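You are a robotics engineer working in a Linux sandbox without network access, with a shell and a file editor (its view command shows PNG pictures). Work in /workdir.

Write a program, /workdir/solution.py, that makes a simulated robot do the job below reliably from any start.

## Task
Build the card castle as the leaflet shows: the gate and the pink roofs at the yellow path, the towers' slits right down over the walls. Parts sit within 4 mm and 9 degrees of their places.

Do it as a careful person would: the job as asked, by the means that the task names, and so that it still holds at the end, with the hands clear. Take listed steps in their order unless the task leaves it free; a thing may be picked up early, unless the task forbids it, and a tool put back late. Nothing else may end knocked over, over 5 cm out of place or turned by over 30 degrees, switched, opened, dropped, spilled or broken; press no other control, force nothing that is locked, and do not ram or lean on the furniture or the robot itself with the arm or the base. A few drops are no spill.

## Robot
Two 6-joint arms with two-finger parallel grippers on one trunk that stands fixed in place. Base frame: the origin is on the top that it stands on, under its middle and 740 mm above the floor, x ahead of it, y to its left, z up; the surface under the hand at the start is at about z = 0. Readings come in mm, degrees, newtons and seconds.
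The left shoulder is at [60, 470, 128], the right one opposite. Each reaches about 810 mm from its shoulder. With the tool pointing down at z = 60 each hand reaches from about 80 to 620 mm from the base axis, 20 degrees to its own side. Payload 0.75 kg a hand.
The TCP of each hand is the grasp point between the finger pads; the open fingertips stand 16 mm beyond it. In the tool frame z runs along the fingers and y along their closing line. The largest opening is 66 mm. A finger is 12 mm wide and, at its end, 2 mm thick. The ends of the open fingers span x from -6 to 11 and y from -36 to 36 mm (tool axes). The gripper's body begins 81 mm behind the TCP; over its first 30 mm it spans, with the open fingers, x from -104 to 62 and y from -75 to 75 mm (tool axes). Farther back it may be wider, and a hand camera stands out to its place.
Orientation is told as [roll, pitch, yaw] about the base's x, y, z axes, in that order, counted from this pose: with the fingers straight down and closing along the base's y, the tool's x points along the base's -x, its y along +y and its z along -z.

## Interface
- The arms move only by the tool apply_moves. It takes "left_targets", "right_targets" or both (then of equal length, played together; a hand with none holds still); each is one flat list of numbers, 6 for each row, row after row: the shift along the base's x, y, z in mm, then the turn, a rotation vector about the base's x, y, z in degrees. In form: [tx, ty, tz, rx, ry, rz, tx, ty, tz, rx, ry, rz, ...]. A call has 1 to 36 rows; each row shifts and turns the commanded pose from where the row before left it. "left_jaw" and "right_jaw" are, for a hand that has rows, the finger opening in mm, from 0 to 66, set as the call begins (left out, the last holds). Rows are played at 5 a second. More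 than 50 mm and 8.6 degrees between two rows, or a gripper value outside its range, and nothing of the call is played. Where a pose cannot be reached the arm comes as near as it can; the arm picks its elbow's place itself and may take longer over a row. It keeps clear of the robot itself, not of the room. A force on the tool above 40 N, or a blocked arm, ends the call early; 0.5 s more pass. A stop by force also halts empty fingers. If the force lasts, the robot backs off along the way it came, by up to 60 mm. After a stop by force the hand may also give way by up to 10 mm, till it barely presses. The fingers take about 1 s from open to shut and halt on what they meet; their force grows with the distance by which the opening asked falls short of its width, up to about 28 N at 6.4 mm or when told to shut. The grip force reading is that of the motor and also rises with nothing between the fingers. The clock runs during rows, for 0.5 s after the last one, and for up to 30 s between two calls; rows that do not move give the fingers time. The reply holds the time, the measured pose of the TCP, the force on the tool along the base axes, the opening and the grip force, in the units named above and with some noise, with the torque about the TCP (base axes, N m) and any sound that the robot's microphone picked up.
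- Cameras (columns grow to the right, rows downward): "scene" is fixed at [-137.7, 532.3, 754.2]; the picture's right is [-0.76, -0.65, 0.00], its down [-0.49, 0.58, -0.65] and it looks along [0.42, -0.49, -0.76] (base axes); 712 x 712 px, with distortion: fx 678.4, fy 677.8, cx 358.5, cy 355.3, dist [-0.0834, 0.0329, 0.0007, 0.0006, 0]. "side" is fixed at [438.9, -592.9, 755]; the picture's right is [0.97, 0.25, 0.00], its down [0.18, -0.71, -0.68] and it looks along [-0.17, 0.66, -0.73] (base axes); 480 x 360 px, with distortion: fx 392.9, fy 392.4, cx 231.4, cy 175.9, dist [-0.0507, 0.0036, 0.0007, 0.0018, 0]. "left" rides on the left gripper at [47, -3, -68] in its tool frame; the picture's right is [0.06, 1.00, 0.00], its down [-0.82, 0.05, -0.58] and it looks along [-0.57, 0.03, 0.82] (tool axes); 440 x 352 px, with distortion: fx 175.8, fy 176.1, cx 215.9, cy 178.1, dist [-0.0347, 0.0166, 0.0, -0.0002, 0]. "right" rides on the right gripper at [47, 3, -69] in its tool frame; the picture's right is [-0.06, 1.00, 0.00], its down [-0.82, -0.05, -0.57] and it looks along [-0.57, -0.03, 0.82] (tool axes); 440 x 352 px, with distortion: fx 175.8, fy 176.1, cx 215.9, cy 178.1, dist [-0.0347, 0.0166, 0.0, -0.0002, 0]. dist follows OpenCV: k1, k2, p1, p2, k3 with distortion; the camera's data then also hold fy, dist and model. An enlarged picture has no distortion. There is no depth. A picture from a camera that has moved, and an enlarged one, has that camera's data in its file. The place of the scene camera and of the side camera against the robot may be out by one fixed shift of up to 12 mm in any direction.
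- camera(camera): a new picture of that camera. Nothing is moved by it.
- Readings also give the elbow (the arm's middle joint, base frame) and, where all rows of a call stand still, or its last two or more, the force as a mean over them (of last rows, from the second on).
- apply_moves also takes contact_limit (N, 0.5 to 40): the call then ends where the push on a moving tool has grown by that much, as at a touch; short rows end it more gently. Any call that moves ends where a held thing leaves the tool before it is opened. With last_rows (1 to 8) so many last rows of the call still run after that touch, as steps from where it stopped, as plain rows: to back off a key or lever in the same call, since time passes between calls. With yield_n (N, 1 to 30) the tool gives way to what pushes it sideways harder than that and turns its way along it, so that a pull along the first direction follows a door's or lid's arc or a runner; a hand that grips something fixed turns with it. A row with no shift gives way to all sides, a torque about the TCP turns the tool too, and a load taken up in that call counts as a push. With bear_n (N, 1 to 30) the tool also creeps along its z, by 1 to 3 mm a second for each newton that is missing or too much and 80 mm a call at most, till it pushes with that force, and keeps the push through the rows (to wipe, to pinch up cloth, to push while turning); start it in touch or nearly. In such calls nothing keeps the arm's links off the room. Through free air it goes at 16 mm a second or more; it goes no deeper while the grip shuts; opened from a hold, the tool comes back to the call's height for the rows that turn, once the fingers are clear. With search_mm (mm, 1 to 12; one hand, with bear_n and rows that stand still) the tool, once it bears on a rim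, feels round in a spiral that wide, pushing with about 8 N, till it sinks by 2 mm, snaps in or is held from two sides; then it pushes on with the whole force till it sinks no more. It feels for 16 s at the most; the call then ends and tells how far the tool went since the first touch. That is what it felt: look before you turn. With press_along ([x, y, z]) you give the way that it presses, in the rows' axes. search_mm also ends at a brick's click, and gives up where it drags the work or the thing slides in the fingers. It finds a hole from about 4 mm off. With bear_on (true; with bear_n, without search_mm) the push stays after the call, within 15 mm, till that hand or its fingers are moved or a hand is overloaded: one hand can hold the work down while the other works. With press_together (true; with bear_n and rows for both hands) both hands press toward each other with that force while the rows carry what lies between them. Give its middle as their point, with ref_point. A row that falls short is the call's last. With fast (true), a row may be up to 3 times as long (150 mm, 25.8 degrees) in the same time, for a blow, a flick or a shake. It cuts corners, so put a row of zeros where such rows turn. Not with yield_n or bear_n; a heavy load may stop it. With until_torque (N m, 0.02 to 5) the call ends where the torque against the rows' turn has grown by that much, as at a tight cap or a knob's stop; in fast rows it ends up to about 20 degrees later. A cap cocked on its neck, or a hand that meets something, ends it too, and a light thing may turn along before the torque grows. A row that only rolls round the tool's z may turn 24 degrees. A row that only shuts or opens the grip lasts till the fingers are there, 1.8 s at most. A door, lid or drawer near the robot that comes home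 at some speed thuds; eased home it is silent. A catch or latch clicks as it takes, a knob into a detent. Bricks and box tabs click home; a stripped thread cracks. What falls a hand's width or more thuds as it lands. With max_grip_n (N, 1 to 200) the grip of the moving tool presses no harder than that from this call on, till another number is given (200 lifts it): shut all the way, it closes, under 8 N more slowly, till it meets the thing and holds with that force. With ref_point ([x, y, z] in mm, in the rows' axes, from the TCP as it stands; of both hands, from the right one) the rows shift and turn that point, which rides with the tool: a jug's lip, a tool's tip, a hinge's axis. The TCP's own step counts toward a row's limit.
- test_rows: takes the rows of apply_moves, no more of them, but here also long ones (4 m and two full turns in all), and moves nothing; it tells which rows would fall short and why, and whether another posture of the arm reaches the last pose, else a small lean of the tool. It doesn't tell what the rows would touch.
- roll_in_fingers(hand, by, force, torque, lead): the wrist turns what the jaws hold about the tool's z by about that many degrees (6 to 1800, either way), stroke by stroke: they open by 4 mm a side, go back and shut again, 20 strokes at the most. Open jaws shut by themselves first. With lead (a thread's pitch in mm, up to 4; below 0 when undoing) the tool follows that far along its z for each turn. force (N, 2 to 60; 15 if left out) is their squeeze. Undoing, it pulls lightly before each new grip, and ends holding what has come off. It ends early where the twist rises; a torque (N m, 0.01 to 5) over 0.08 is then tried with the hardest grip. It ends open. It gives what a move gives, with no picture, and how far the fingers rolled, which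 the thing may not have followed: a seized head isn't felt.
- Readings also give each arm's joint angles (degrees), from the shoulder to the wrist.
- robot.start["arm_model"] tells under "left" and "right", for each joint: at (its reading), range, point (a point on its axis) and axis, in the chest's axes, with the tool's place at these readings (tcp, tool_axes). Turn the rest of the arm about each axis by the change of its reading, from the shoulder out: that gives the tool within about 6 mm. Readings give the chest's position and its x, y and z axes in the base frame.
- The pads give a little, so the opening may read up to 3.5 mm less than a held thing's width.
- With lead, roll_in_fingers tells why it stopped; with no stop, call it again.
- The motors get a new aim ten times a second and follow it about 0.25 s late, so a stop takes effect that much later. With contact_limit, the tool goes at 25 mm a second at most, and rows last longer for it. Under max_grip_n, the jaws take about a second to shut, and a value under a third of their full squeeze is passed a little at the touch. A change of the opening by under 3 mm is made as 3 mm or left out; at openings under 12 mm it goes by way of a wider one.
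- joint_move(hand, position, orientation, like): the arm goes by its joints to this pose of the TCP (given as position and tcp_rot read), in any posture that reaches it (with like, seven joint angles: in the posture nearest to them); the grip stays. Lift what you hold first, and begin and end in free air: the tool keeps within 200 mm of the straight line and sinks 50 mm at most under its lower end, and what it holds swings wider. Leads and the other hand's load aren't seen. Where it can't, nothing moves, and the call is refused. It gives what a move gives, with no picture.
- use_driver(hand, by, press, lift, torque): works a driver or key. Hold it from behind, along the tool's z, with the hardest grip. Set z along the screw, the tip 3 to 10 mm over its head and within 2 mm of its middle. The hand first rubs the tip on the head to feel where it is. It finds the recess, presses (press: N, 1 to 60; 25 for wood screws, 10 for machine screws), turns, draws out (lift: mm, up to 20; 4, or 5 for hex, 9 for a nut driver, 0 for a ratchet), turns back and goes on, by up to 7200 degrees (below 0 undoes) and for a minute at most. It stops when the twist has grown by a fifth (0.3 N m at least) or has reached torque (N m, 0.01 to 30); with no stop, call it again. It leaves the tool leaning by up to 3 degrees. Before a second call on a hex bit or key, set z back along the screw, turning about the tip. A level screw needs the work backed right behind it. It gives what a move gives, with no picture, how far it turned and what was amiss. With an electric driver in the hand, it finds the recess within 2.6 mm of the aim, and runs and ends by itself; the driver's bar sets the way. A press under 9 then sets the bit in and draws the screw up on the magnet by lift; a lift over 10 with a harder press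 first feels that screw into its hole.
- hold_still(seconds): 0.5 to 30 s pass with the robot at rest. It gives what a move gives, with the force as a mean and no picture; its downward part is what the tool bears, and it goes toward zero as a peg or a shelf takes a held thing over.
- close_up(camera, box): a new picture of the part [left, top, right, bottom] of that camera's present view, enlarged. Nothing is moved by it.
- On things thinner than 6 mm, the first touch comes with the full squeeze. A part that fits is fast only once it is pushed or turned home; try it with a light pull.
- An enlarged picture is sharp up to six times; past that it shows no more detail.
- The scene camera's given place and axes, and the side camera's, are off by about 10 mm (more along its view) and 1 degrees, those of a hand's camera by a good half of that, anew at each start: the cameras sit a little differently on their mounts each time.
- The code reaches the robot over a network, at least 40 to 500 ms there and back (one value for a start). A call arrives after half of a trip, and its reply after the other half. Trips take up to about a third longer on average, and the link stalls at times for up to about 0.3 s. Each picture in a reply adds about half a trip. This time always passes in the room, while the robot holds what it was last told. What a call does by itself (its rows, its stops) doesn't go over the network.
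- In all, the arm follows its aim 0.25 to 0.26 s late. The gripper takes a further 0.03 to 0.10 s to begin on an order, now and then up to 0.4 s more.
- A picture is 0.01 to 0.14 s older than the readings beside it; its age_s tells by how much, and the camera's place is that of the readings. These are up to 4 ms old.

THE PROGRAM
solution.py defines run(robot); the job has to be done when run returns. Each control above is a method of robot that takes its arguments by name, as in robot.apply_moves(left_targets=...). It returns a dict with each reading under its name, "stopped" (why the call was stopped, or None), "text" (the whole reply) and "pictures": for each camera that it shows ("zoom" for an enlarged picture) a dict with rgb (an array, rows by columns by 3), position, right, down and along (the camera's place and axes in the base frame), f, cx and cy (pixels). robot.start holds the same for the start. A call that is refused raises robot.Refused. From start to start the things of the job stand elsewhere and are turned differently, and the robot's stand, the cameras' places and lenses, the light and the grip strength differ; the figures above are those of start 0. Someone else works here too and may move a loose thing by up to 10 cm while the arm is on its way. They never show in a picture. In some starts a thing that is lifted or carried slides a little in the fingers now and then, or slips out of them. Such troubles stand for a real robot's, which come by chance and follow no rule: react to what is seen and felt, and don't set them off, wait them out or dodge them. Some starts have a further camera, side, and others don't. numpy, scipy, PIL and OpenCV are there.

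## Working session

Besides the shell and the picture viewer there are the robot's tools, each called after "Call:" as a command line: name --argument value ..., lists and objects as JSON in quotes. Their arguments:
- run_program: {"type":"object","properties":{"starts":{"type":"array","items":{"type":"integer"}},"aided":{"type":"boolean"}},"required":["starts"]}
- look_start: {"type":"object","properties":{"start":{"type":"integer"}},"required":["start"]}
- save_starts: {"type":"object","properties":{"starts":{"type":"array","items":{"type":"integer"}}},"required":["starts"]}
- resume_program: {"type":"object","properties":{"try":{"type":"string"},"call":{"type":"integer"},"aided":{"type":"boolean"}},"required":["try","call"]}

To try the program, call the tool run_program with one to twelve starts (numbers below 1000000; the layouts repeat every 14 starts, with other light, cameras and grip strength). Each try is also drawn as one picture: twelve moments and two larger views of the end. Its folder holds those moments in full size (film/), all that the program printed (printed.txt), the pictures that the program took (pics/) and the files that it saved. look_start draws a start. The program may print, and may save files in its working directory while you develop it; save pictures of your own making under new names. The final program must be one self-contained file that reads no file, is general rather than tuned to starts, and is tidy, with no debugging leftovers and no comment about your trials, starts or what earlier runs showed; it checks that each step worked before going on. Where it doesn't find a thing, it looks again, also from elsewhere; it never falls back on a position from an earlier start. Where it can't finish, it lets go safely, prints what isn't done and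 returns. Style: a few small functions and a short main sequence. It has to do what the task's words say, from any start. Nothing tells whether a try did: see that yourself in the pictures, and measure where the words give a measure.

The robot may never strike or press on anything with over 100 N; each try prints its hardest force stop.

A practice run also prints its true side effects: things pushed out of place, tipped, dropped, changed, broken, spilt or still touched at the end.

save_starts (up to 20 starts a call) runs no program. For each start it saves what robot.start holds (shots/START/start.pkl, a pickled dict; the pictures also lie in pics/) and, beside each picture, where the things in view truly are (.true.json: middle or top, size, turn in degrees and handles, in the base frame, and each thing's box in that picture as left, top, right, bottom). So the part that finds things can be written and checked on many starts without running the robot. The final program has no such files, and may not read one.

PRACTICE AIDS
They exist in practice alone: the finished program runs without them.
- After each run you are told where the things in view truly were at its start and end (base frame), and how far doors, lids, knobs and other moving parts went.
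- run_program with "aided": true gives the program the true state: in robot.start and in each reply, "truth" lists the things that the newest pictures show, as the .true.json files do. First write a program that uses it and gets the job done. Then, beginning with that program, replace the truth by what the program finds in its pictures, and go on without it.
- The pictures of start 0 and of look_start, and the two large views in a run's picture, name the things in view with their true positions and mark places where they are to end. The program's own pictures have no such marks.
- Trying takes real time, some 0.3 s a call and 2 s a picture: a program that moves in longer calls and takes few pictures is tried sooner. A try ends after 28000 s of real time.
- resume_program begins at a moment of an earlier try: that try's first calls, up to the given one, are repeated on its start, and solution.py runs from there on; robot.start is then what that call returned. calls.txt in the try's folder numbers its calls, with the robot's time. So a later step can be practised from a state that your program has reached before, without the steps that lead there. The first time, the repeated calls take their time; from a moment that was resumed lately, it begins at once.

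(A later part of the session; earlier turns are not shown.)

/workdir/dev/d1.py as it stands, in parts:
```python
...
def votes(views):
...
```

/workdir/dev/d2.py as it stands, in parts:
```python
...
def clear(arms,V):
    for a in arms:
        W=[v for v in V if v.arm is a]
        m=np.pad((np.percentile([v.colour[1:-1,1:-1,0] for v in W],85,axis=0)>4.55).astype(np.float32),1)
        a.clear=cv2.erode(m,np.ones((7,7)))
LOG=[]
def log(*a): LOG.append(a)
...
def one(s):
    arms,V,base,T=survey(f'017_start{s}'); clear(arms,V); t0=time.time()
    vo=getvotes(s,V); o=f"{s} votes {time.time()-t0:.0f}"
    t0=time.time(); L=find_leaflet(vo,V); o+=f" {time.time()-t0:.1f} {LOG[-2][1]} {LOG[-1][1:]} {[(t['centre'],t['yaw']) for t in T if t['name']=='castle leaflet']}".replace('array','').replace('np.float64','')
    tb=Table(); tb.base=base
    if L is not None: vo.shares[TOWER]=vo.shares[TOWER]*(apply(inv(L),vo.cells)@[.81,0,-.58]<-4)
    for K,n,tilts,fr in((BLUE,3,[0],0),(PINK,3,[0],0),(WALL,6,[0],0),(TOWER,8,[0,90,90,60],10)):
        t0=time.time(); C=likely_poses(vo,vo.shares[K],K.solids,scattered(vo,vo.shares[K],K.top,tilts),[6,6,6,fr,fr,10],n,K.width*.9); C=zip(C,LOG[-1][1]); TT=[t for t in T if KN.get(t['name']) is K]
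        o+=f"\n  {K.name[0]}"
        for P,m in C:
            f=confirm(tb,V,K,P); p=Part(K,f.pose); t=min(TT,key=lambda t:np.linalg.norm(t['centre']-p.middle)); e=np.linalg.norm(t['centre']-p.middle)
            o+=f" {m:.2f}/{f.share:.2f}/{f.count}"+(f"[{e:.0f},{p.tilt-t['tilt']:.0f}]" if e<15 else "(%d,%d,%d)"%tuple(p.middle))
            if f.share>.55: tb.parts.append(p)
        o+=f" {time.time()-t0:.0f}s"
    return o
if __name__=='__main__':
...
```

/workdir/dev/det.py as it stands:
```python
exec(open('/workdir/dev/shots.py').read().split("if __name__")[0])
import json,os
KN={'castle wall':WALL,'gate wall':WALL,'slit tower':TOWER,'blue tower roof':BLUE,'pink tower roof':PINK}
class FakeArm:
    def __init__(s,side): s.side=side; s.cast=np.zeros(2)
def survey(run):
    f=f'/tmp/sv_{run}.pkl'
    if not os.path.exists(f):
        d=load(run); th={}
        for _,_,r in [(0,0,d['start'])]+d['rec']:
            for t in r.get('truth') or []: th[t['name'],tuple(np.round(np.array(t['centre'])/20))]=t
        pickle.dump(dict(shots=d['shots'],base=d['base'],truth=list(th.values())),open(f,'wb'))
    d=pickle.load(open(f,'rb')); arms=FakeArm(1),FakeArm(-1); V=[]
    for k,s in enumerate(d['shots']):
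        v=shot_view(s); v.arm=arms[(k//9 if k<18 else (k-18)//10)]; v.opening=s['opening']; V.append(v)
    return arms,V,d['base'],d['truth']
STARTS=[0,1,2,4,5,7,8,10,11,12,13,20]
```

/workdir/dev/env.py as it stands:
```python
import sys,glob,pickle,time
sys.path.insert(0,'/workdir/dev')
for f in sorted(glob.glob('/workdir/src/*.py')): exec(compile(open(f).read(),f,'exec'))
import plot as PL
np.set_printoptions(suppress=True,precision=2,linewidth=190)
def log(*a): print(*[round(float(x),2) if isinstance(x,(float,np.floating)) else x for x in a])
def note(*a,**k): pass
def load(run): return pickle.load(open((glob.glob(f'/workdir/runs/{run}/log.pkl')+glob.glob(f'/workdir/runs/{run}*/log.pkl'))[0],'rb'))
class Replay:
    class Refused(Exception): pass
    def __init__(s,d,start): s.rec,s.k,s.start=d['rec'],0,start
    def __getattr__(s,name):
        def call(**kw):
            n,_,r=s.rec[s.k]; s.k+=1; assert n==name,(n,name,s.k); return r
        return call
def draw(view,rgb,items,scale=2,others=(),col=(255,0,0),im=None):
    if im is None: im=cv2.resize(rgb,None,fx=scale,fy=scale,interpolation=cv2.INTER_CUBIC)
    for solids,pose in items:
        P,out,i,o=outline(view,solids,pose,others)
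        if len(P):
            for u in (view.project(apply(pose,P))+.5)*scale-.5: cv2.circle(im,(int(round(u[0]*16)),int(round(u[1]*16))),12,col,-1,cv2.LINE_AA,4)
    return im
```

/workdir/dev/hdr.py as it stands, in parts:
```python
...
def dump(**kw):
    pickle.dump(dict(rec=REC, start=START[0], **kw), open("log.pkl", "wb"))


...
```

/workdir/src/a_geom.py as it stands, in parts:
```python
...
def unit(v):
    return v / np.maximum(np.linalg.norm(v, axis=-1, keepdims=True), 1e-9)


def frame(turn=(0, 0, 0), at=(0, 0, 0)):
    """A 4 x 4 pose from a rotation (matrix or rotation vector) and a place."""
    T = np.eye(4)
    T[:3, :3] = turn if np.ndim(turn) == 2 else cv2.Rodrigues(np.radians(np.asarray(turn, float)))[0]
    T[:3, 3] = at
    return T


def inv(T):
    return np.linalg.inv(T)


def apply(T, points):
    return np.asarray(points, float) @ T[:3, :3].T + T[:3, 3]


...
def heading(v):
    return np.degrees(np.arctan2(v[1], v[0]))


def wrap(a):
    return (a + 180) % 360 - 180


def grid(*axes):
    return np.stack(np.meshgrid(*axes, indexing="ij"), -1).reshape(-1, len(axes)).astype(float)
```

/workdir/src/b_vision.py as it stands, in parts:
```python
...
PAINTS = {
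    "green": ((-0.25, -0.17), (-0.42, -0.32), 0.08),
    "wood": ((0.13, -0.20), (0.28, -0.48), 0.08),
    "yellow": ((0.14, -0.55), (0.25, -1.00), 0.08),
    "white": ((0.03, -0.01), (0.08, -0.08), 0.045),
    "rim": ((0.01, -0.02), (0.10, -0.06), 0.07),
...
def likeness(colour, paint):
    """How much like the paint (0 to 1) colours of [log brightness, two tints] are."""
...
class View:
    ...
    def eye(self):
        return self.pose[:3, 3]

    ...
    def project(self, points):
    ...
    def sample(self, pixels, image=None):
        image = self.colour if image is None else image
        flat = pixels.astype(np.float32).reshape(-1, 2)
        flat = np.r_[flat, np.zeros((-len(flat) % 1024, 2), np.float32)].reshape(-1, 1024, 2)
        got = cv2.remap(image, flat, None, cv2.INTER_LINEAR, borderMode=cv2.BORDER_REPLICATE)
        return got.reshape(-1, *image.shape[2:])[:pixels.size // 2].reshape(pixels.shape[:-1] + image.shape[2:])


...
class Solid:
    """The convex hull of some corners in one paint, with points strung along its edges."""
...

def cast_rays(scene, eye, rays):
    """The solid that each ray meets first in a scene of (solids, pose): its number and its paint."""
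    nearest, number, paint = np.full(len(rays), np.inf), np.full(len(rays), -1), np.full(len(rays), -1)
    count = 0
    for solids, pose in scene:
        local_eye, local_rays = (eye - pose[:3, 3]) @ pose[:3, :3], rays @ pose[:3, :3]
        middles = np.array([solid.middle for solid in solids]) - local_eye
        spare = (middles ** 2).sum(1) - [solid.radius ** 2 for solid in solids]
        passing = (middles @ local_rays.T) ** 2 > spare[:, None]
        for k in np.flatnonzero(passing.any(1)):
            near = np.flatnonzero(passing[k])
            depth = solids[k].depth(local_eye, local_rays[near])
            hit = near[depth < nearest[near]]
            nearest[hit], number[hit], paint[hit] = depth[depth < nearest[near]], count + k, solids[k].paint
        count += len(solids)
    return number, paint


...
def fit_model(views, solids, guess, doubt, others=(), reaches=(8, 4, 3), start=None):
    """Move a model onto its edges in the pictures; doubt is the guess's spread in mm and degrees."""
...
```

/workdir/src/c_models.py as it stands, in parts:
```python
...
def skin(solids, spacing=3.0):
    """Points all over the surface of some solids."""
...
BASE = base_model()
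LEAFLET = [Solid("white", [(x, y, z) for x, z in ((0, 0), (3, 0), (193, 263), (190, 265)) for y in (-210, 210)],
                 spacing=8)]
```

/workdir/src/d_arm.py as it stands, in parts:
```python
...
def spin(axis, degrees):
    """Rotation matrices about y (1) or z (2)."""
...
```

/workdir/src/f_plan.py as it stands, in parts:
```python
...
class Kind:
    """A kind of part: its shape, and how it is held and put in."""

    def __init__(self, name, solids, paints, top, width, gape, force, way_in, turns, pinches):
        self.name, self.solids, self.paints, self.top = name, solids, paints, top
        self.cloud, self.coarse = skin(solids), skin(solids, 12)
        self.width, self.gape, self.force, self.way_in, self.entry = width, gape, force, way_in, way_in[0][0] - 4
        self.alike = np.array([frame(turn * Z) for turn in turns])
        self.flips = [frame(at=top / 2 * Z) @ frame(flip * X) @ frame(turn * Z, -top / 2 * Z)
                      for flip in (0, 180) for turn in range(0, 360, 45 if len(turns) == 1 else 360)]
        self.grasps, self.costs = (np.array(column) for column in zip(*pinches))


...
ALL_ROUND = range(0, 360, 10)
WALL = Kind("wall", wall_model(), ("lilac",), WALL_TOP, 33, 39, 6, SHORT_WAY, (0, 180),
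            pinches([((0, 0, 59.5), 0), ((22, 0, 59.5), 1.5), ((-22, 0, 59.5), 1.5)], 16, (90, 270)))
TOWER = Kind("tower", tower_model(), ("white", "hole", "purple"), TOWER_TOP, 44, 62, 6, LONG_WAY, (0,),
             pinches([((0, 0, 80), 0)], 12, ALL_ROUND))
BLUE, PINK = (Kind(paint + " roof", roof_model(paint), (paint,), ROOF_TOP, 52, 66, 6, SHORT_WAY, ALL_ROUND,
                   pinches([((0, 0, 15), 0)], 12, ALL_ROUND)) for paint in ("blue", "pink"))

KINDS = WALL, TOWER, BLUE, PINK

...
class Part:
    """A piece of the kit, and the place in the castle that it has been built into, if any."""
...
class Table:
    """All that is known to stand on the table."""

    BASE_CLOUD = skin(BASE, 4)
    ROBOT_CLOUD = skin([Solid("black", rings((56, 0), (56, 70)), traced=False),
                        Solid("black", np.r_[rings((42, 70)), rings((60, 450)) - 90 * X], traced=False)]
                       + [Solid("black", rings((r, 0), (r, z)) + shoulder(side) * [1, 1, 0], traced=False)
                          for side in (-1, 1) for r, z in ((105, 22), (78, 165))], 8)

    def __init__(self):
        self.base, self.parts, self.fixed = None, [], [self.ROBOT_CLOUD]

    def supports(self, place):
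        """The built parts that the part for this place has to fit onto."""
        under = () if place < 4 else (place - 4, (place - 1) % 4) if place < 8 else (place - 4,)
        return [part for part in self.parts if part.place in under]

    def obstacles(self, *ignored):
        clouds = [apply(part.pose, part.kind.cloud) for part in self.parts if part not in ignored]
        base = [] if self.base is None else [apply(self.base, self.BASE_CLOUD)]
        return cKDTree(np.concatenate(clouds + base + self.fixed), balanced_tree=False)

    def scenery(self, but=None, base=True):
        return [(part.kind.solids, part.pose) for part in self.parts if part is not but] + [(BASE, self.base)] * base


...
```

```bash
cd /workdir; python3 - <<'EOF'
p='src/c_models.py'; s=open(p).read()
s=s[:s.index('LEAFLET = [')]+'''LEAFLET, LEAFLET_FOOT = ([Solid("white", grid([0, 3], [-210, 210], [0, top]) @ [X, Y, Z + 0.717 * X], spacing=8)]
                         for top in (265, 40))
'''
open(p,'w').write(s)
EOF
cat > src/f_see.py <<'EOF'


# ---------------------------------------------------------------- finding everything on the table

class Votes:
    """For points in the room over the table, how well all pictures agree that a kind of part is there."""

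    CELL, LOW, SHAPE = 6.0, np.array([-138.0, -498, -6]), np.array([108, 167, 31])

    def __init__(self, views):
        cells = (grid(*map(np.arange, self.SHAPE)) * self.CELL + self.LOW).astype(np.float32)
        channels = [kind.paints for kind in KINDS] + [("table",)]
        sums = np.zeros((len(cells), len(channels) + 2), np.float32)
        for view in views:
            like = {paint: likeness(view.colour, paint) for paint in PAINTS}
            *layers, ground, solid = (np.max([like[paint] for paint in paints], axis=0) for paints in
                                      channels + [("table", "wood", "green"), ("white", "lilac", "hole")])
            layers += [cv2.erode(ground * (1 - solid), np.ones((2, 2))), np.ones_like(ground)]
            ahead = np.flatnonzero(unit(cells - np.float32(view.eye)) @ np.float32(view.pose[:3, 2]) > 0.5)
            column, row = np.clip(view.project(cells[ahead]).round().astype(int), 0, view.size - 1).T
            sums[ahead] += (np.dstack(layers) * view.arm.clear[..., None])[row, column]
        *shares, empty = (sums[:, :-1] / (sums[:, -1:] + 1)).T.reshape(-1, *self.SHAPE)
        self.shares = {kind: share * np.exp(-6 * empty) for kind, share in zip(KINDS, shares)}
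        self.cells, self.bare = cells.reshape(*self.SHAPE, 3), shares[-1][..., 1]

    def at(self, kind, points):
        index = np.moveaxis((points - self.LOW) / self.CELL, -1, 0)
        return map_coordinates(self.shares[kind], index, order=1, mode="nearest")

    def erase(self, kind, pose, margin):
        """Take back the votes in and round a part."""
        near = np.linalg.norm(self.cells - pose[:3, 3], axis=-1) < 120
        self.shares[kind][near] *= outside(kind.hull, apply(inv(pose), self.cells[near])) > margin

    def scattered(self, kind, tilts, rng, count=3000):
        """Random poses with one of the tilts, whose middles lie where the votes stand out."""
        share = self.shares[kind].astype(float)
        salience = np.clip(gaussian_filter(share, 1.2) - gaussian_filter(share, 5), 1e-6, None).ravel() ** 2
        angles = np.c_[rng.uniform(0, 360, count), rng.choice(tilts, count), rng.uniform(0, 360, count)]
        poses = np.tile(np.eye(4), (count, 1, 1))
        poses[:, :3, :3] = Rotation.from_euler("ZXZ", angles, degrees=True).as_matrix()
        poses[:, :3, 3] = rng.choice(self.cells.reshape(-1, 3), count, p=salience / salience.sum())
        return poses @ frame(at=-kind.top / 2 * Z)

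    def search(self, kind, solids, poses, freedom, rng):
        """By random steps from some poses, the one at which a shape stands out best, and by how much."""
        inner, outer, outward = probes(solids, rng)
        middle = inner.mean(0)
        for size in np.geomspace(1, 0.15, 12):
            within, without = (poses[:, None, :3, 3] + points @ np.swapaxes(poses[:, :3, :3], 1, 2)
                               for points in (inner, outer))
            open_air = poses[:, 2, :3] @ outward.T > -0.4
            merits = ((self.at(kind, within) * (within[..., 2] > -2)).mean(1)
                      - (self.at(kind, without) * open_air).sum(1) / open_air.sum(1))
            order = np.argsort(-merits)[:400]
            middles = within[order].mean(1)
            betters = np.triu(np.linalg.norm(middles[:, None] - middles, axis=2) < 40).sum(0)
            best = poses[order[betters < 4][:20]]
            poses = np.tile(best, (16, 1, 1))
            steps = rng.normal(0, size, (len(poses), 6)) * freedom * (np.arange(len(poses)) >= len(best))[:, None]
            poses[:, :3, 3] += poses[:, :3, :3] @ middle + steps[:, :3]
            poses[:, :3, :3] = Rotation.from_rotvec(steps[:, 3:], degrees=True).as_matrix() @ poses[:, :3, :3]
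            poses[:, :3, 3] -= poses[:, :3, :3] @ middle
        return best[0], merits.max()


def probes(solids, rng, count=130):
    """Points just inside a shape, points a little way outside it, and the outward direction at those."""
    corners = np.concatenate([solid.corners for solid in solids])
    planes = np.unique(ConvexHull(corners).equations.round(4), axis=0)
    points = rng.uniform(corners.min(0) - 12, corners.max(0) + 12, (8000, 3))
    height = outside(planes, points)
    inner, outer = points[np.abs(height + 3) < 3.5][:count], points[np.abs(height - 8) < 3][:count]
    return inner, outer, planes[(outer @ planes[:, :3].T + planes[:, 3]).argmax(1), :3]


def views_of(views, point, count=6):
    """The nearest views that show a point."""
    showing = [view for view in views if (point - view.eye) @ view.pose[:3, 2] > 0
               and view.sample(view.project(point + 25 * np.r_[np.eye(3), -np.eye(3)]), view.arm.clear).mean() > 0.8]
    return sorted(showing, key=lambda view: np.linalg.norm(point - view.eye))[:count]


def find_leaflet(table, votes, views, rng):
    """Note where the leaflet stands, as a thing to keep clear of."""
    poses = np.array([frame(turn * Z) @ frame(at=[far, aside, 0]) for turn, far, aside in
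                      grid(np.r_[-28:29:4, 152:209:4], np.arange(50, 480, 10), np.arange(-200, 201, 50))])
    pose, merit = votes.search(TOWER, LEAFLET_FOOT, poses, [5, 20, 0, 0, 0, 2], rng)
    fit = fit_model(views_of(views, pose[:3, 3], 12), LEAFLET, pose, [10, 30, 1, 0.5, 0.5, 3], reaches=(14, 8, 4))
    log("leaflet", merit, apply(pose, [96, 0, 0])[:2], heading(pose[:, 0]), apply(fit.pose, [96, 0, 0])[:2], heading(fit.pose[:, 0]), fit.share)
    if fit.share > 0.2:
        table.leaflet = fit.pose


def confirm(table, views, kind, pose, upright):
    """Fit a part to the pictures from a rough pose, whichever way round it lies."""
    views, scenery = views_of(views, apply(pose, kind.top / 2 * Z)), table.scenery()
    doubt = np.array([10, 10, 10, 15, 15, 15]) * ([1, 1, 1, 0.1, 0.1, 1] if upright and kind is WALL else 1)
    fit = fit_model(views, kind.solids, pose, doubt, scenery, (10, 6, 4))
    if fit.share > 0.3 and (kind is TOWER or not upright):
        fits = [fit_model(views, kind.solids, fit.pose @ flip, doubt / 2, scenery, (4,)) for flip in kind.flips]
        fit = max(fits, key=lambda fit: fit.count * fit.share)
    return fit_model(views, kind.solids, fit.pose, doubt, scenery, (6, 4, 3))


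def overlaps(table, part):
    """Whether a part would reach into the table top, the base or another part."""
    points = apply(part.pose, part.kind.coarse)
    hulls = [(other.kind.hull, other.pose) for other in table.parts if other is not part] + [(BASE[0].planes, table.base)]
    return (points[:, 2].min() < -7 or any((outside(hull, apply(inv(pose), points)) < -5).mean() > 0.03 for hull, pose in hulls)
            or any(other.kind is part.kind and np.linalg.norm(other.middle - part.middle) < 15 for other in table.parts))


def find_parts(table, votes, views, rng):
    """Search the votes for the parts that the table lacks: standing ones first, then those that lie anyhow."""
    for kind in KINDS:
        share = votes.shares[kind]
        for upright in (True, False):
            votes.shares[kind] = share.copy()
            for part in table.of_kind(kind):
                votes.erase(kind, part.pose, 15)
            misses = 0
            while len(table.of_kind(kind)) < kind.number and misses < (2 if upright else 6):
                poses = votes.scattered(kind, [0] if upright else [30, 60, 90, 90, 90, 120], rng)
                pose, merit = votes.search(kind, kind.solids, poses, [6, 6, 6, *[10 * (not upright)] * 2, 10], rng)
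                fit = confirm(table, views, kind, pose, upright)
                part = Part(kind, fit.pose)
                good = fit.share > 0.5 and fit.count > 60 and not overlaps(table, part)
                log("  found" if good else "  not", kind.name, part.middle.round(), round(part.tilt), merit, fit.share, fit.count)
                votes.erase(kind, fit.pose if good else pose, 15 if good else 0)
                table.parts += [part] * good
                misses += not good
EOF
python3 - <<'EOF'
p='/workdir/src/f_plan.py'; s=open(p).read()
s=s.replace("def __init__(self, name, solids, paints, top,","def __init__(self, name, number, solids, paints, top,").replace("self.name, self.solids, self.paints, self.top = name, solids, paints, top","self.name, self.number, self.solids, self.paints, self.top = name, number, solids, paints, top")
s=s.replace('Kind("wall", ','Kind("wall", 4, ').replace('Kind("tower", ','Kind("tower", 4, ').replace('Kind(paint + " roof", ','Kind(paint + " roof", 2, ')
s=s.replace("        self.width, self.gape","        self.hull = np.unique(ConvexHull(np.concatenate([s.corners for s in solids])).equations.round(4), axis=0)\n        self.width, self.gape")
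s=s.replace("KINDS = WALL, TOWER, BLUE, PINK","KINDS = BLUE, PINK, WALL, TOWER")
s=s.replace("self.base, self.parts, self.fixed = None, [], [self.ROBOT_CLOUD]","self.base, self.leaflet, self.parts = None, None, []\n\n    def of_kind(self, kind):\n        return [part for part in self.parts if part.kind is kind]")
s=s.replace('''        base = [] if self.base is None else [apply(self.base, self.BASE_CLOUD)]
        return cKDTree(np.concatenate(clouds + base + self.fixed), balanced_tree=False)''','''        clouds += [apply(pose, cloud) for pose, cloud in ((self.base, self.BASE_CLOUD), (np.eye(4), self.ROBOT_CLOUD),
                                                          (self.leaflet, self.LEAFLET_CLOUD)) if pose is not None]
        return cKDTree(np.concatenate(clouds), balanced_tree=False)''')
s=s.replace("BASE_CLOUD = skin(BASE, 4)","BASE_CLOUD, LEAFLET_CLOUD = skin(BASE, 4), skin(LEAFLET, 8)")
open(p,'w').write(s)
p='/workdir/src/b_vision.py'; s=open(p).read()
s=s.replace('''def cast_rays(''','''def outside(planes, points):
    """About how far points lie outside a convex shape; below zero inside it."""
    return (points @ planes[:, :3].T + planes[:, 3]).max(-1)


def cast_rays(''')
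open(p,'w').write(s)
p='/workdir/dev/d2.py'; s=open(p).read()
a=s.index("    t0=time.time(); L=find"); b=s.index("    return o")
s=s[:a]+'''    tb=Table(); tb.base=base; rng=np.random.default_rng(0); del LOG[:]
    t=[t for t in T if t['name']=='castle base'][0]; fix=inv(base@inv(frame(t['yaw']*Z,[*t['centre'][:2],0])))
    find_leaflet(tb,vo,V,rng); t=[t for t in T if t['name']=='castle leaflet'][0]; l=LOG[-1]
    o+=f" leaf m{l[1]:.2f} {(l[2]-t['centre'][:2]).round()} {wrap(l[3]-t['yaw']-90):.0f} -> {(l[4]-t['centre'][:2]).round()} {wrap(l[5]-t['yaw']-90):.0f} {l[6]:.2f}\\n"
    if tb.leaflet is not None: vo.shares[TOWER]=vo.shares[TOWER]*(apply(inv(tb.leaflet),vo.cells)@[.81,0,-.58]<-4)
    t0=time.time(); find_parts(tb,vo,V,rng)
    for l in LOG[1:]:
        TT=[t for t in T if t['name'] in KN and KN[t['name']].name==l[1]]; m=apply(fix,l[2]); t=min(TT,key=lambda t:np.linalg.norm(t['centre']-m)); e=np.linalg.norm(t['centre']-m)
        o+=(' ' if 'found' in l[0] else ' NO')+f"{l[1][0]}{l[4]:.2f}/{l[5]:.2f}"+(f"[{e:.0f},{l[3]-t['tilt']:.0f}]" if e<15 else "(%d,%d,%d)"%tuple(m))
    o+=f" n={len(tb.parts)} {time.time()-t0:.0f}s"
    pickle.dump([(p.kind.name,p.pose) for p in tb.parts],open(f'/tmp/tb_{s}.pkl','wb'))
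'''+s[b:]
open(p,'w').write(s)
EOF
rm /tmp/vo_*; time OMP_NUM_THREADS=1 python3 dev/d2.py STARTS
```

```text
multiprocessing.pool.RemoteTraceback: 
"""
Traceback (most recent call last):
  File "/workdir/dev/d2.py", line 25, in one
    t0=time.time(); find_parts(tb,vo,V,rng)
                    ~~~~~~~~~~^^^^^^^^^^^^^
  File "/workdir/src/f_see.py", line 131, in find_parts
    table.parts += [part] * good
                   ~~~~~~~^~~~~~
TypeError: can't multiply sequence by non-int of type 'numpy.bool'
"""

The above exception was the direct cause of the following exception:

Traceback (most recent call last):
  File "/workdir/dev/d2.py", line 33, in <module>
    with Pool(2) as P: print(*P.map(one,eval(sys.argv[1])),sep='\n')
                              ~~~~~^^^^^^^^^^^^^^^^^^^^^^^
TypeError: can't multiply sequence by non-int of type 'numpy.bool'

real	0m54.048s
user	1m34.320s
sys	0m4.021s
```

```bash
cd /workdir; python3 - <<'EOF'
p='/workdir/src/f_see.py'; s=open(p).read()
s=s.replace('''                table.parts += [part] * good
                misses += not good
''','''                if good:
                    table.parts.append(part)
                else:
                    misses += 1
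''')
open(p,'w').write(s)
EOF
time OMP_NUM_THREADS=1 python3 dev/d2.py STARTS 2>&1 | tail -30
```

```text
0 votes 0 leaf m0.21 [ 694. -277.] 177 -> [ 694. -268.] 177 0.57
 b0.62/0.85[2,1] b0.63/0.92[3,2] p0.66/0.91[3,2] p0.66/0.86[4,1] w0.28/0.55[8,0] w0.25/0.70[4,1] w0.26/0.67[4,0] w0.13/0.69[3,0] t0.52/0.74[2,0] t0.47/0.78[2,0] t0.42/0.82[3,0] NOt0.25/0.05(436,-3,70) NOt0.28/0.08(436,-42,90) NOt0.44/0.67(180,-46,11) t0.44/0.79[2,0] n=12 15s
1 votes 9 leaf m0.23 [ 2. 73.] -2 -> [ 2. 74.] -0 0.33
 b0.57/0.79[3,2] b0.49/0.82[3,1] p0.61/0.94[4,2] p0.61/0.76[2,1] w0.36/0.74[1,1] w0.32/0.67[2,0] NOw0.26/0.37(147,179,51) w0.29/0.73[2,1] NOw0.27/0.04(5,231,25) w0.34/0.84[4,1] t0.51/0.79[2,0] t0.46/0.76[0,0] NOt0.27/0.19(300,-176,46) NOt0.32/0.17(316,-134,52) t0.50/0.87[2,-1] t0.46/0.77[2,0] n=12 9s
2 votes 0 leaf m0.25 [-238.   47.] -10 -> [-239.   55.] -11 0.19
 b0.65/0.75[1,2] b0.50/0.80[0,0] p0.59/0.98[2,1] p0.57/0.87[1,1] w0.36/0.63[2,1] w0.38/0.55[8,2] w0.24/0.66[5,1] w0.33/0.73[1,1] t0.54/0.77[4,0] t0.47/0.83[1,1] NOt0.32/0.09(389,138,122) NOt0.31/0.25(355,126,50) t0.56/0.73[1,30] t0.52/0.97[3,-1] n=12 13s
4 votes 9 leaf m0.24 [-9. 72.] -2 -> [-6. 63.] 0 0.46
 b0.61/0.82[6,-6] b0.55/0.82[4,0] p0.55/0.78[4,1] p0.55/0.89[5,7] w0.35/0.75[6,2] w0.34/0.71[5,3] NOw0.28/0.38(-9,261,53) w0.36/0.57[2,2] NOw0.24/0.33(34,234,53) NOw0.45/0.30(38,250,65) NOw0.29/0.40(41,232,62) NOw0.26/0.40[14,94] NOw0.29/0.23(8,260,79) NOw0.28/0.46(42,230,63) NOw0.24/0.04(-21,284,26) t0.54/0.70[1,0] t0.52/0.73[1,0] t0.47/0.74[1,180] t0.45/0.75[3,0] n=11 12s
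5 votes 0 leaf m0.22 [-7. 76.] -1 -> [-7. 88.] 0 0.40
 b0.59/0.72[2,2] b0.55/0.79[1,1] p0.59/0.87[4,-3] p0.59/0.73[2,1] w0.26/0.82[1,1] NOw0.29/0.45(11,252,53) w0.24/0.63[1,1] w0.29/0.66[1,2] NOw0.15/0.17(2,265,29) NOw0.16/0.07(-13,298,19) w0.15/0.72[4,3] t0.49/0.81[1,0] t0.44/0.83[2,1] NOt0.39/0.24(217,-343,53) NOt0.40/0.31(218,-393,40) t0.58/0.89[2,0] t0.57/0.80[1,-1] n=12 14s
7 votes 6 leaf m0.21 [658. 184.] -178 -> [658. 171.] -178 0.50
 b0.55/0.93[3,3] b0.55/0.88[1,3] p0.65/0.81[1,2] p0.60/0.88[2,2] w0.27/0.50[12,2] w0.27/0.63[3,1] NOw0.17/0.23(-161,97,60) w0.13/0.63[1,0] w0.14/0.60[7,0] t0.45/0.80[1,0] t0.41/0.80[1,0] t0.38/0.78[2,0] NOt0.22/0.26(0,267,33) NOt0.20/0.04(151,3,48) NOt0.38/0.65(226,23,10) NOt0.36/0.45(162,36,17) t0.34/0.83[2,0] n=12 11s
8 votes 0 leaf m0.23 [23. 72.] -1 -> [28. 81.] 0 0.51
 b0.58/0.79[2,2] b0.46/0.77[2,-1] p0.59/0.96[3,5] p0.57/0.85[1,1] w0.33/0.70[2,2] NOw0.33/0.50[13,1] w0.33/0.67[2,1] NOw0.16/0.30(24,189,22) NOw0.33/0.45[7,15] NOw0.17/0.46[4,167] NOw0.20/0.07(513,-83,178) NOw0.20/0.17(18,194,20) NOw0.27/0.12(529,-87,189) NOw0.15/0.30(128,167,66) t0.53/0.80[1,0] t0.48/0.82[2,1] t0.49/0.72[1,0] t0.47/0.74[2,180] n=10 10s
10 votes 8 leaf m0.23 [-2. 25.] -2 -> [-1. 20.] -1 0.65
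 b0.58/0.84[2,0] b0.56/0.81[4,1] p0.56/0.85[3,2] p0.59/0.74[3,-2] w0.38/0.63[1,2] w0.35/0.77[3,2] w0.23/0.63[2,1] NOw0.21/0.39[13,0] w0.18/0.80[2,1] t0.51/0.88[3,0] t0.49/0.85[2,1] t0.43/0.79[1,0] NOt0.27/0.15(220,-102,72) NOt0.24/0.18(225,-154,42) t0.51/0.96[2,0] n=12 9s
11 votes 0 leaf m0.24 [-8. 73.] -1 -> [-6. 77.] -0 0.41
 b0.56/0.73[1,1] b0.52/0.77[2,1] p0.55/0.83[2,1] p0.51/0.83[3,2] w0.35/0.82[1,1] w0.33/0.61[14,1] w0.30/0.64[2,0] NOw0.24/0.05(-17,225,26) w0.27/0.72[1,1] t0.53/0.91[0,0] t0.52/0.77[2,0] t0.52/0.82[1,0] t0.46/0.85[0,1] n=12 8s
12 votes 6 leaf m0.25 [14. 69.] -3 -> [16. 67.] -1 0.48
 b0.56/0.74[1,1] b0.55/0.77[2,1] p0.62/0.87[2,1] p0.61/0.92[2,3] w0.30/0.69[2,1] w0.32/0.52[1,2] NOw0.25/0.48[7,2] w0.23/0.80[3,1] w0.24/0.58[1,1] t0.49/0.78[1,0] NOt0.30/0.14(378,-176,193) NOt0.37/0.15(196,-86,54) t0.57/0.81[0,0] t0.49/0.79[3,0] NOt0.47/0.55(127,19,11) NOt0.51/0.41(187,24,22) NOt0.40/0.11(437,173,125) NOt0.37/0.26(418,82,142) NOt0.42/0.17(404,126,82) NOt0.33/0.13(371,101,77) n=11 12s
13 votes 0 leaf m0.24 [-33.  78.] 5 -> [-34.  81.] 9 0.15
 b0.59/0.73[1,2] b0.50/0.80[3,2] p0.61/0.86[1,1] p0.61/0.92[1,2] w0.35/0.74[3,1] w0.32/0.71[7,1] NOw0.23/0.38[14,1] w0.39/0.67[3,4] NOw0.18/0.21(64,227,62) NOw0.44/0.36(61,209,66) NOw0.29/0.40(60,174,50) NOw0.24/0.42(56,231,46) NOw0.29/0.13(-6,232,27) NOw0.21/0.20(51,217,55) NOw0.23/0.46(59,184,54) t0.56/0.88[1,0] t0.53/0.86[1,0] t0.51/0.80[3,1] NOt0.26/0.23(348,122,56) NOt0.28/0.17(462,118,97) t0.55/0.78[2,0] n=11 11s
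20 votes 7 leaf m0.23 [-23.  74.] -2 -> [-17.  59.] -0 0.46
 b0.56/0.72[3,1] b0.51/0.86[3,-1] p0.54/0.96[2,6] p0.56/0.76[1,1] w0.33/0.80[3,1] w0.32/0.66[3,1] w0.28/0.67[3,1] w0.23/0.81[4,1] t0.50/0.84[1,0] t0.46/0.88[2,0] t0.47/0.85[2,0] t0.43/0.77[3,0] n=12 7s
real	1m42.278s
user	3m11.452s
sys	0m5.058s
```

```bash
cd /workdir; python3 - <<'EOF'
p='/workdir/src/f_see.py'; s=open(p).read()
a=s.index("    def scattered"); b=s.index("        for size in np.geomspace")
s=s[:a]+'''    def scattered(self, kind, upright, rng, count=4000):
        """Random poses, standing or fallen, whose middles lie where the votes stand out."""
        share, (x, _, z) = self.shares[kind].astype(float), np.moveaxis(self.cells, -1, 0)
        salience = np.clip(gaussian_filter(share, 1.2) - gaussian_filter(share, 5), 1e-6, None) ** 2
        salience *= (np.abs(x - 175) < 250) & (np.abs(z - 7 - kind.top / 2) < 7 if upright else z < 110)
        tilts = rng.choice([0] if upright else [20, 45, 70, 90, 90, 90, 120], count)
        poses = np.tile(np.eye(4), (count, 1, 1))
        poses[:, :3, :3] = spin(2, rng.uniform(0, 360, count)) @ spin(1, tilts) @ spin(2, rng.uniform(0, 360, count))
        poses[:, :3, 3] = rng.choice(self.cells.reshape(-1, 3), count, p=salience.ravel() / salience.sum())
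        return poses @ frame(at=-kind.top / 2 * Z)

    def search(self, kind, probes, poses, freedom, rng):
        """By random steps from some poses, the one at which a shape stands out best."""
        inner, outer, outward = probes
        middle = inner.mean(0)
'''+s[b:]
a=s.index("def probes"); b=s.index("def views_of")
s=s[:a]+'''def probes_of(kind, rng, count=130):
    """Points just inside a part, points a little way outside it, and the outward direction at those."""
    points = rng.uniform(kind.cloud.min(0) - 12, kind.cloud.max(0) + 12, (8000, 3))
    height = outside(kind.hull, points)
    inner, outer = points[np.abs(height + 3) < 3.5][:count], points[np.abs(height - 8) < 3][:count]
    return inner, outer, kind.hull[(outer @ kind.hull[:, :3].T + kind.hull[:, 3]).argmax(1), :3]


'''+s[b:]
a=s.index("def find_leaflet"); b=s.index("def overlaps")
s=s[:a]+'''def find_leaflet(table, votes, views, rng):
    """Note where the leaflet stands, as a thing to keep clear of, and take back the votes for its white."""
    inner = grid([16, 30], np.arange(-200, 201, 20), [12])
    outer = np.r_[grid([-8], np.arange(-200, 201, 20), [12]), grid(np.arange(16, 40, 4), [-226, 226], [12, 18])]
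    poses = np.array([frame(turn * Z) @ frame(at=[far, aside, 0]) for turn, far, aside in
                      grid(np.r_[-28:29:4, 152:209:4], np.arange(50, 480, 10), np.arange(-200, 201, 25))])
    pose, merit = votes.search(TOWER, (inner, outer, 0 * outer), poses, [5, 15, 0, 0, 0, 2], rng)
    fit = fit_model(views_of(views, pose[:3, 3], 12), LEAFLET, pose, [6, 10, 1, 0.5, 0.5, 2], reaches=(10, 6, 4))
    log("leaflet", merit, apply(pose, [96, 0, 0])[:2], heading(pose[:, 0]), apply(fit.pose, [96, 0, 0])[:2], heading(fit.pose[:, 0]), fit.share)
    if merit > 0.4 and fit.share > 0.2:
        table.leaflet = fit.pose


def confirm(table, views, kind, pose, upright):
    """Fit a part to the pictures from a rough pose, trying the poses in which it would look much the same."""
    views, scenery = views_of(views, apply(pose, kind.top / 2 * Z)), table.scenery()
    doubt = np.array([10, 10, 10, 15, 15, 15]) * ([1, 1, 0.3, 0.1, 0.1, 1] if upright and kind is WALL else 1)
    fit = fit_model(views, kind.solids, pose, doubt, scenery, (10, 6, 4))
    for _ in range(1 + (kind is WALL) if fit.share > 0.25 else 0):
        fits = [fit_model(views, kind.solids, fit.pose @ change, doubt / 2, scenery, (4,))
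                for change in kind.lookalikes if not upright or change[2, 2] > 0]
        fit = max(fits, key=lambda fit: fit.count * fit.share)
    return fit_model(views, kind.solids, fit.pose, doubt, scenery, (6, 4, 3))


'''+s[b:]
a=s.index("        share = votes.shares[kind]\n        for upright"); b=s.index("                fit = confirm")
s=s[:a]+'''        share = votes.shares[kind] * (outside(BASE[0].planes, apply(inv(table.base), votes.cells)) > 4)
        if table.leaflet is not None:
            share *= outside(LEAFLET[0].planes[:1], apply(inv(table.leaflet), votes.cells)) > votes.cells[..., 2] / 5
        for upright in (True, False):
            votes.shares[kind], misses = share.copy(), 0
            for part in table.of_kind(kind):
                votes.erase(kind, part.pose, 15)
            while len(table.of_kind(kind)) < kind.number and misses < (3 if upright else 6):
                freedom = [6, 6, 0, 0, 0, 10] if upright else [6, 6, 6, 10, 10, 10]
                pose, merit = votes.search(kind, probes_of(kind, rng), votes.scattered(kind, upright, rng), freedom, rng)
'''+s[b:]
open(p,'w').write(s)
p='/workdir/src/c_models.py'; s=open(p).read()
s=s[:s.index('LEAFLET, LEAFLET_FOOT')]+'''LEAFLET = [Solid("white", grid([0, 3], [-210, 210], [0, 265]) @ [X, Y, Z + 0.717 * X], spacing=8)]
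'''
open(p,'w').write(s)
p='/workdir/src/f_plan.py'; s=open(p).read()
a=s.index("        self.flips ="); b=s.index("        self.grasps, self.costs")
s=s[:a]+'''        changes = ([frame(at=by * X) for by in (-22, -11, 0, 11, 22)] if name == "wall" else
                   [frame(turn * Z) for turn in range(0, 360, 30 if name == "tower" else 360)])
        self.lookalikes = [flip @ change for flip in (np.eye(4), frame(180 * X, top * Z)) for change in changes]
'''+s[b:]
open(p,'w').write(s)
EOF
sed -i '/if tb.leaflet is not None: vo/d' dev/d2.py; python3 -c "
exec(open('dev/env.py').read()); print(LEAFLET[0].planes)"; time OMP_NUM_THREADS=1 python3 dev/d2.py STARTS 2>&1 | tail -30
```

```text
[[  -0.81   -0.      0.58   -0.  ]
 [   0.     -1.     -0.   -210.  ]
 [   0.      0.     -1.     -0.  ]
 [  -0.     -0.      1.   -265.  ]
 [   0.      1.      0.   -210.  ]
 [   0.81    0.     -0.58   -2.44]]
0 votes 0 leaf m0.61 [21. -0.] -0 -> [ 1. -2.] -0 0.47
 b0.62/0.91[3,1] b0.59/0.84[2,1] p0.67/0.87[4,1] p0.63/0.90[3,1] w0.28/0.57[5,2] w0.25/0.75[4,1] w0.21/0.64[4,0] w0.15/0.72[3,0] t0.52/0.74[2,0] t0.44/0.79[2,0] t0.39/0.86[3,0] t0.22/0.52(-94,-74,47) n=12 12s
1 votes 0 leaf m0.55 [-601.  334.] -174 -> [-616.  334.] -176 0.56
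 b0.59/0.79[3,2] b0.50/0.81[3,1] p0.58/0.93[4,3] p0.57/0.76[2,1] w0.40/0.76[1,1] w0.34/0.67[2,0] w0.31/0.70[4,1] w0.27/0.73[2,1] t0.51/0.77[1,0] t0.45/0.81[0,0] NOt0.29/0.25(271,-311,52) NOt0.28/0.21(403,89,53) NOt0.32/0.22(317,-129,52) t0.48/0.88[2,-1] NOt0.47/0.46[10,-17] NOt0.43/0.19(207,0,21) NOt0.41/0.38(409,-270,109) NOt0.37/0.22(386,63,58) NOt0.40/0.06(428,85,122) NOt0.33/0.65(212,30,9) n=11 23s
2 votes 0 leaf m0.63 [-8.  6.] 0 -> [ 5. 10.] 0 0.62
 b0.65/0.75[1,2] b0.49/0.79[0,0] p0.61/0.88[1,1] p0.55/0.99[2,1] w0.35/0.62[2,1] w0.36/0.73[1,1] w0.31/0.63[2,4] NOw0.24/0.26(32,190,41) NOw0.21/0.24(42,251,42) NOw0.19/0.21(38,246,35) NOw0.37/0.42(37,189,52) NOw0.33/0.42[12,40] NOw0.29/0.44(42,216,60) NOw0.22/0.21(25,194,93) NOw0.25/0.03(-20,257,23) NOw0.21/0.32(53,173,81) t0.54/0.80[3,0] t0.49/0.84[1,0] NOt0.34/0.21(144,106,43) NOt0.31/0.13(136,57,74) NOt0.20/0.29(290,-295,47) t0.54/0.78[1,0] t0.53/0.97[3,-1] n=11 24s
4 votes 0 leaf m0.72 [-11.   4.] -0 -> [3. 3.] 0 0.65
 b0.60/0.86[5,-1] b0.55/0.81[4,1] p0.56/0.77[4,1] p0.53/0.86[2,2] w0.38/0.74[4,3] w0.38/0.72[4,1] NOw0.25/0.47[5,2] w0.35/0.60[1,0] NOw0.25/0.46[11,0] NOw0.22/0.45[4,0] NOw0.35/0.35(17,267,22) NOw0.29/0.50(25,239,35) NOw0.31/0.10(-31,276,13) NOw0.26/0.38(47,221,77) NOw0.32/0.18(14,243,82) NOw0.27/0.43(26,292,31) t0.53/0.70[1,0] t0.50/0.73[1,1] t0.48/0.77[1,0] t0.43/0.73[3,0] n=11 21s
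5 votes 0 leaf m0.65 [-14.   7.] -1 -> [1. 3.] 0 0.61
 b0.58/0.73[2,2] b0.55/0.80[1,1] p0.59/0.87[4,-3] p0.55/0.71[2,1] w0.29/0.64[1,2] w0.25/0.83[1,2] w0.26/0.61[1,1] NOw0.15/0.00(-13,271,36) w0.14/0.82[2,2] t0.44/0.81[1,0] t0.44/0.84[1,1] NOt0.33/0.27(216,-342,47) NOt0.33/0.30(217,-392,41) NOt0.27/0.15(293,-89,61) t0.61/0.91[2,0] t0.54/0.80[1,0] n=12 18s
7 votes 0 leaf m0.45 [ 656. -317.] -177 -> [ 659. -319.] -178 0.50
 b0.56/0.93[3,3] b0.56/0.89[1,4] p0.64/0.81[1,2] p0.59/0.90[2,2] w0.29/0.63[3,1] w0.32/0.54[5,2] w0.14/0.60[5,0] w0.11/0.57[3,1] t0.46/0.80[1,0] t0.43/0.80[1,0] t0.39/0.73[2,0] NOt0.22/0.36(0,276,41) NOt0.24/0.42(-62,275,36) NOt0.23/0.07(220,18,65) NOt0.35/0.22(191,28,25) t0.37/0.67(-61,277,25) n=12 18s
8 votes 0 leaf m0.69 [-12.   7.] 1 -> [-1. -3.] 1 0.62
 b0.60/0.78[1,2] b0.46/0.78[1,-1] p0.60/0.96[3,5] p0.56/0.85[1,1] w0.31/0.52[4,1] w0.34/0.68[2,3] w0.31/0.69[2,0] w0.20/0.68[2,1] t0.53/0.81[1,1] t0.48/0.72[2,0] t0.48/0.83[2,1] t0.47/0.73[1,0] n=12 12s
10 votes 0 leaf m0.65 [-15.  -2.] -1 -> [-4. -7.] -1 0.69
 b0.61/0.84[2,0] b0.55/0.83[3,1] p0.57/0.85[4,2] p0.57/0.75[3,-2] w0.35/0.78[4,2] w0.30/0.66[3,2] w0.26/0.65[2,1] w0.18/0.70[2,1] t0.51/0.88[3,0] t0.52/0.85[2,1] t0.43/0.81[1,0] NOt0.28/0.18(220,-104,63) NOt0.32/0.16(225,-152,45) NOt0.22/0.22(405,100,52) t0.49/0.96[2,0] n=12 16s
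11 votes 0 leaf m0.66 [-14.  -1.] -0 -> [-1.  1.] 0 0.63
 b0.58/0.73[1,1] b0.52/0.76[2,1] p0.56/0.84[2,1] p0.49/0.83[3,2] w0.34/0.81[1,1] w0.32/0.74[4,2] w0.26/0.63[2,0] NOw0.25/0.05(-17,214,35) w0.28/0.74[1,0] t0.52/0.90[0,0] t0.52/0.79[2,0] t0.48/0.83[1,0] t0.46/0.85[0,1] n=12 13s
12 votes 0 leaf m0.64 [-15.   2.] -1 -> [-5. -5.] -1 0.56
 b0.58/0.75[1,1] b0.54/0.76[2,1] p0.59/0.85[2,0] p0.58/0.93[3,3] w0.32/0.70[2,2] w0.27/0.56[1,2] w0.23/0.58[1,1] w0.23/0.80[3,1] t0.51/0.79[1,1] NOt0.36/0.21(196,-108,39) NOt0.32/0.12(199,-56,65) NOt0.24/0.15(385,122,53) t0.57/0.81[0,0] t0.55/0.87[3,1] NOt0.48/0.26(163,25,30) NOt0.35/0.27(164,-7,16) NOt0.32/0.13(388,118,111) NOt0.29/0.26(162,59,18) NOt0.32/0.12(372,80,93) NOt0.28/0.03(-56,164,90) n=11 18s
13 votes 0 leaf m0.63 [-14. -10.] -2 -> [ -0. -13.] -1 0.64
 b0.57/0.73[1,2] b0.50/0.83[3,1] p0.60/0.92[1,2] p0.58/0.85[1,1] w0.35/0.70[3,1] w0.30/0.71[5,1] w0.25/0.68[2,3] w0.25/0.68[1,1] t0.53/0.88[1,0] t0.52/0.87[1,0] t0.50/0.80[3,1] NOt0.26/0.26(350,119,57) NOt0.30/0.19(375,80,57) NOt0.23/0.11(413,105,53) t0.53/0.78[1,0] n=12 15s
20 votes 0 leaf m0.65 [-18.   2.] 0 -> [-6.  8.] 0 0.60
 b0.57/0.75[3,2] b0.51/0.86[3,0] p0.55/0.97[2,6] p0.53/0.77[1,1] w0.36/0.80[3,1] w0.27/0.65[3,1] w0.24/0.81[4,1] w0.35/0.67[3,1] t0.50/0.84[1,0] t0.46/0.85[2,0] t0.43/0.89[2,0] t0.47/0.77[3,0] n=12 13s
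real	1m58.705s
user	3m47.277s
sys	0m3.510s
```

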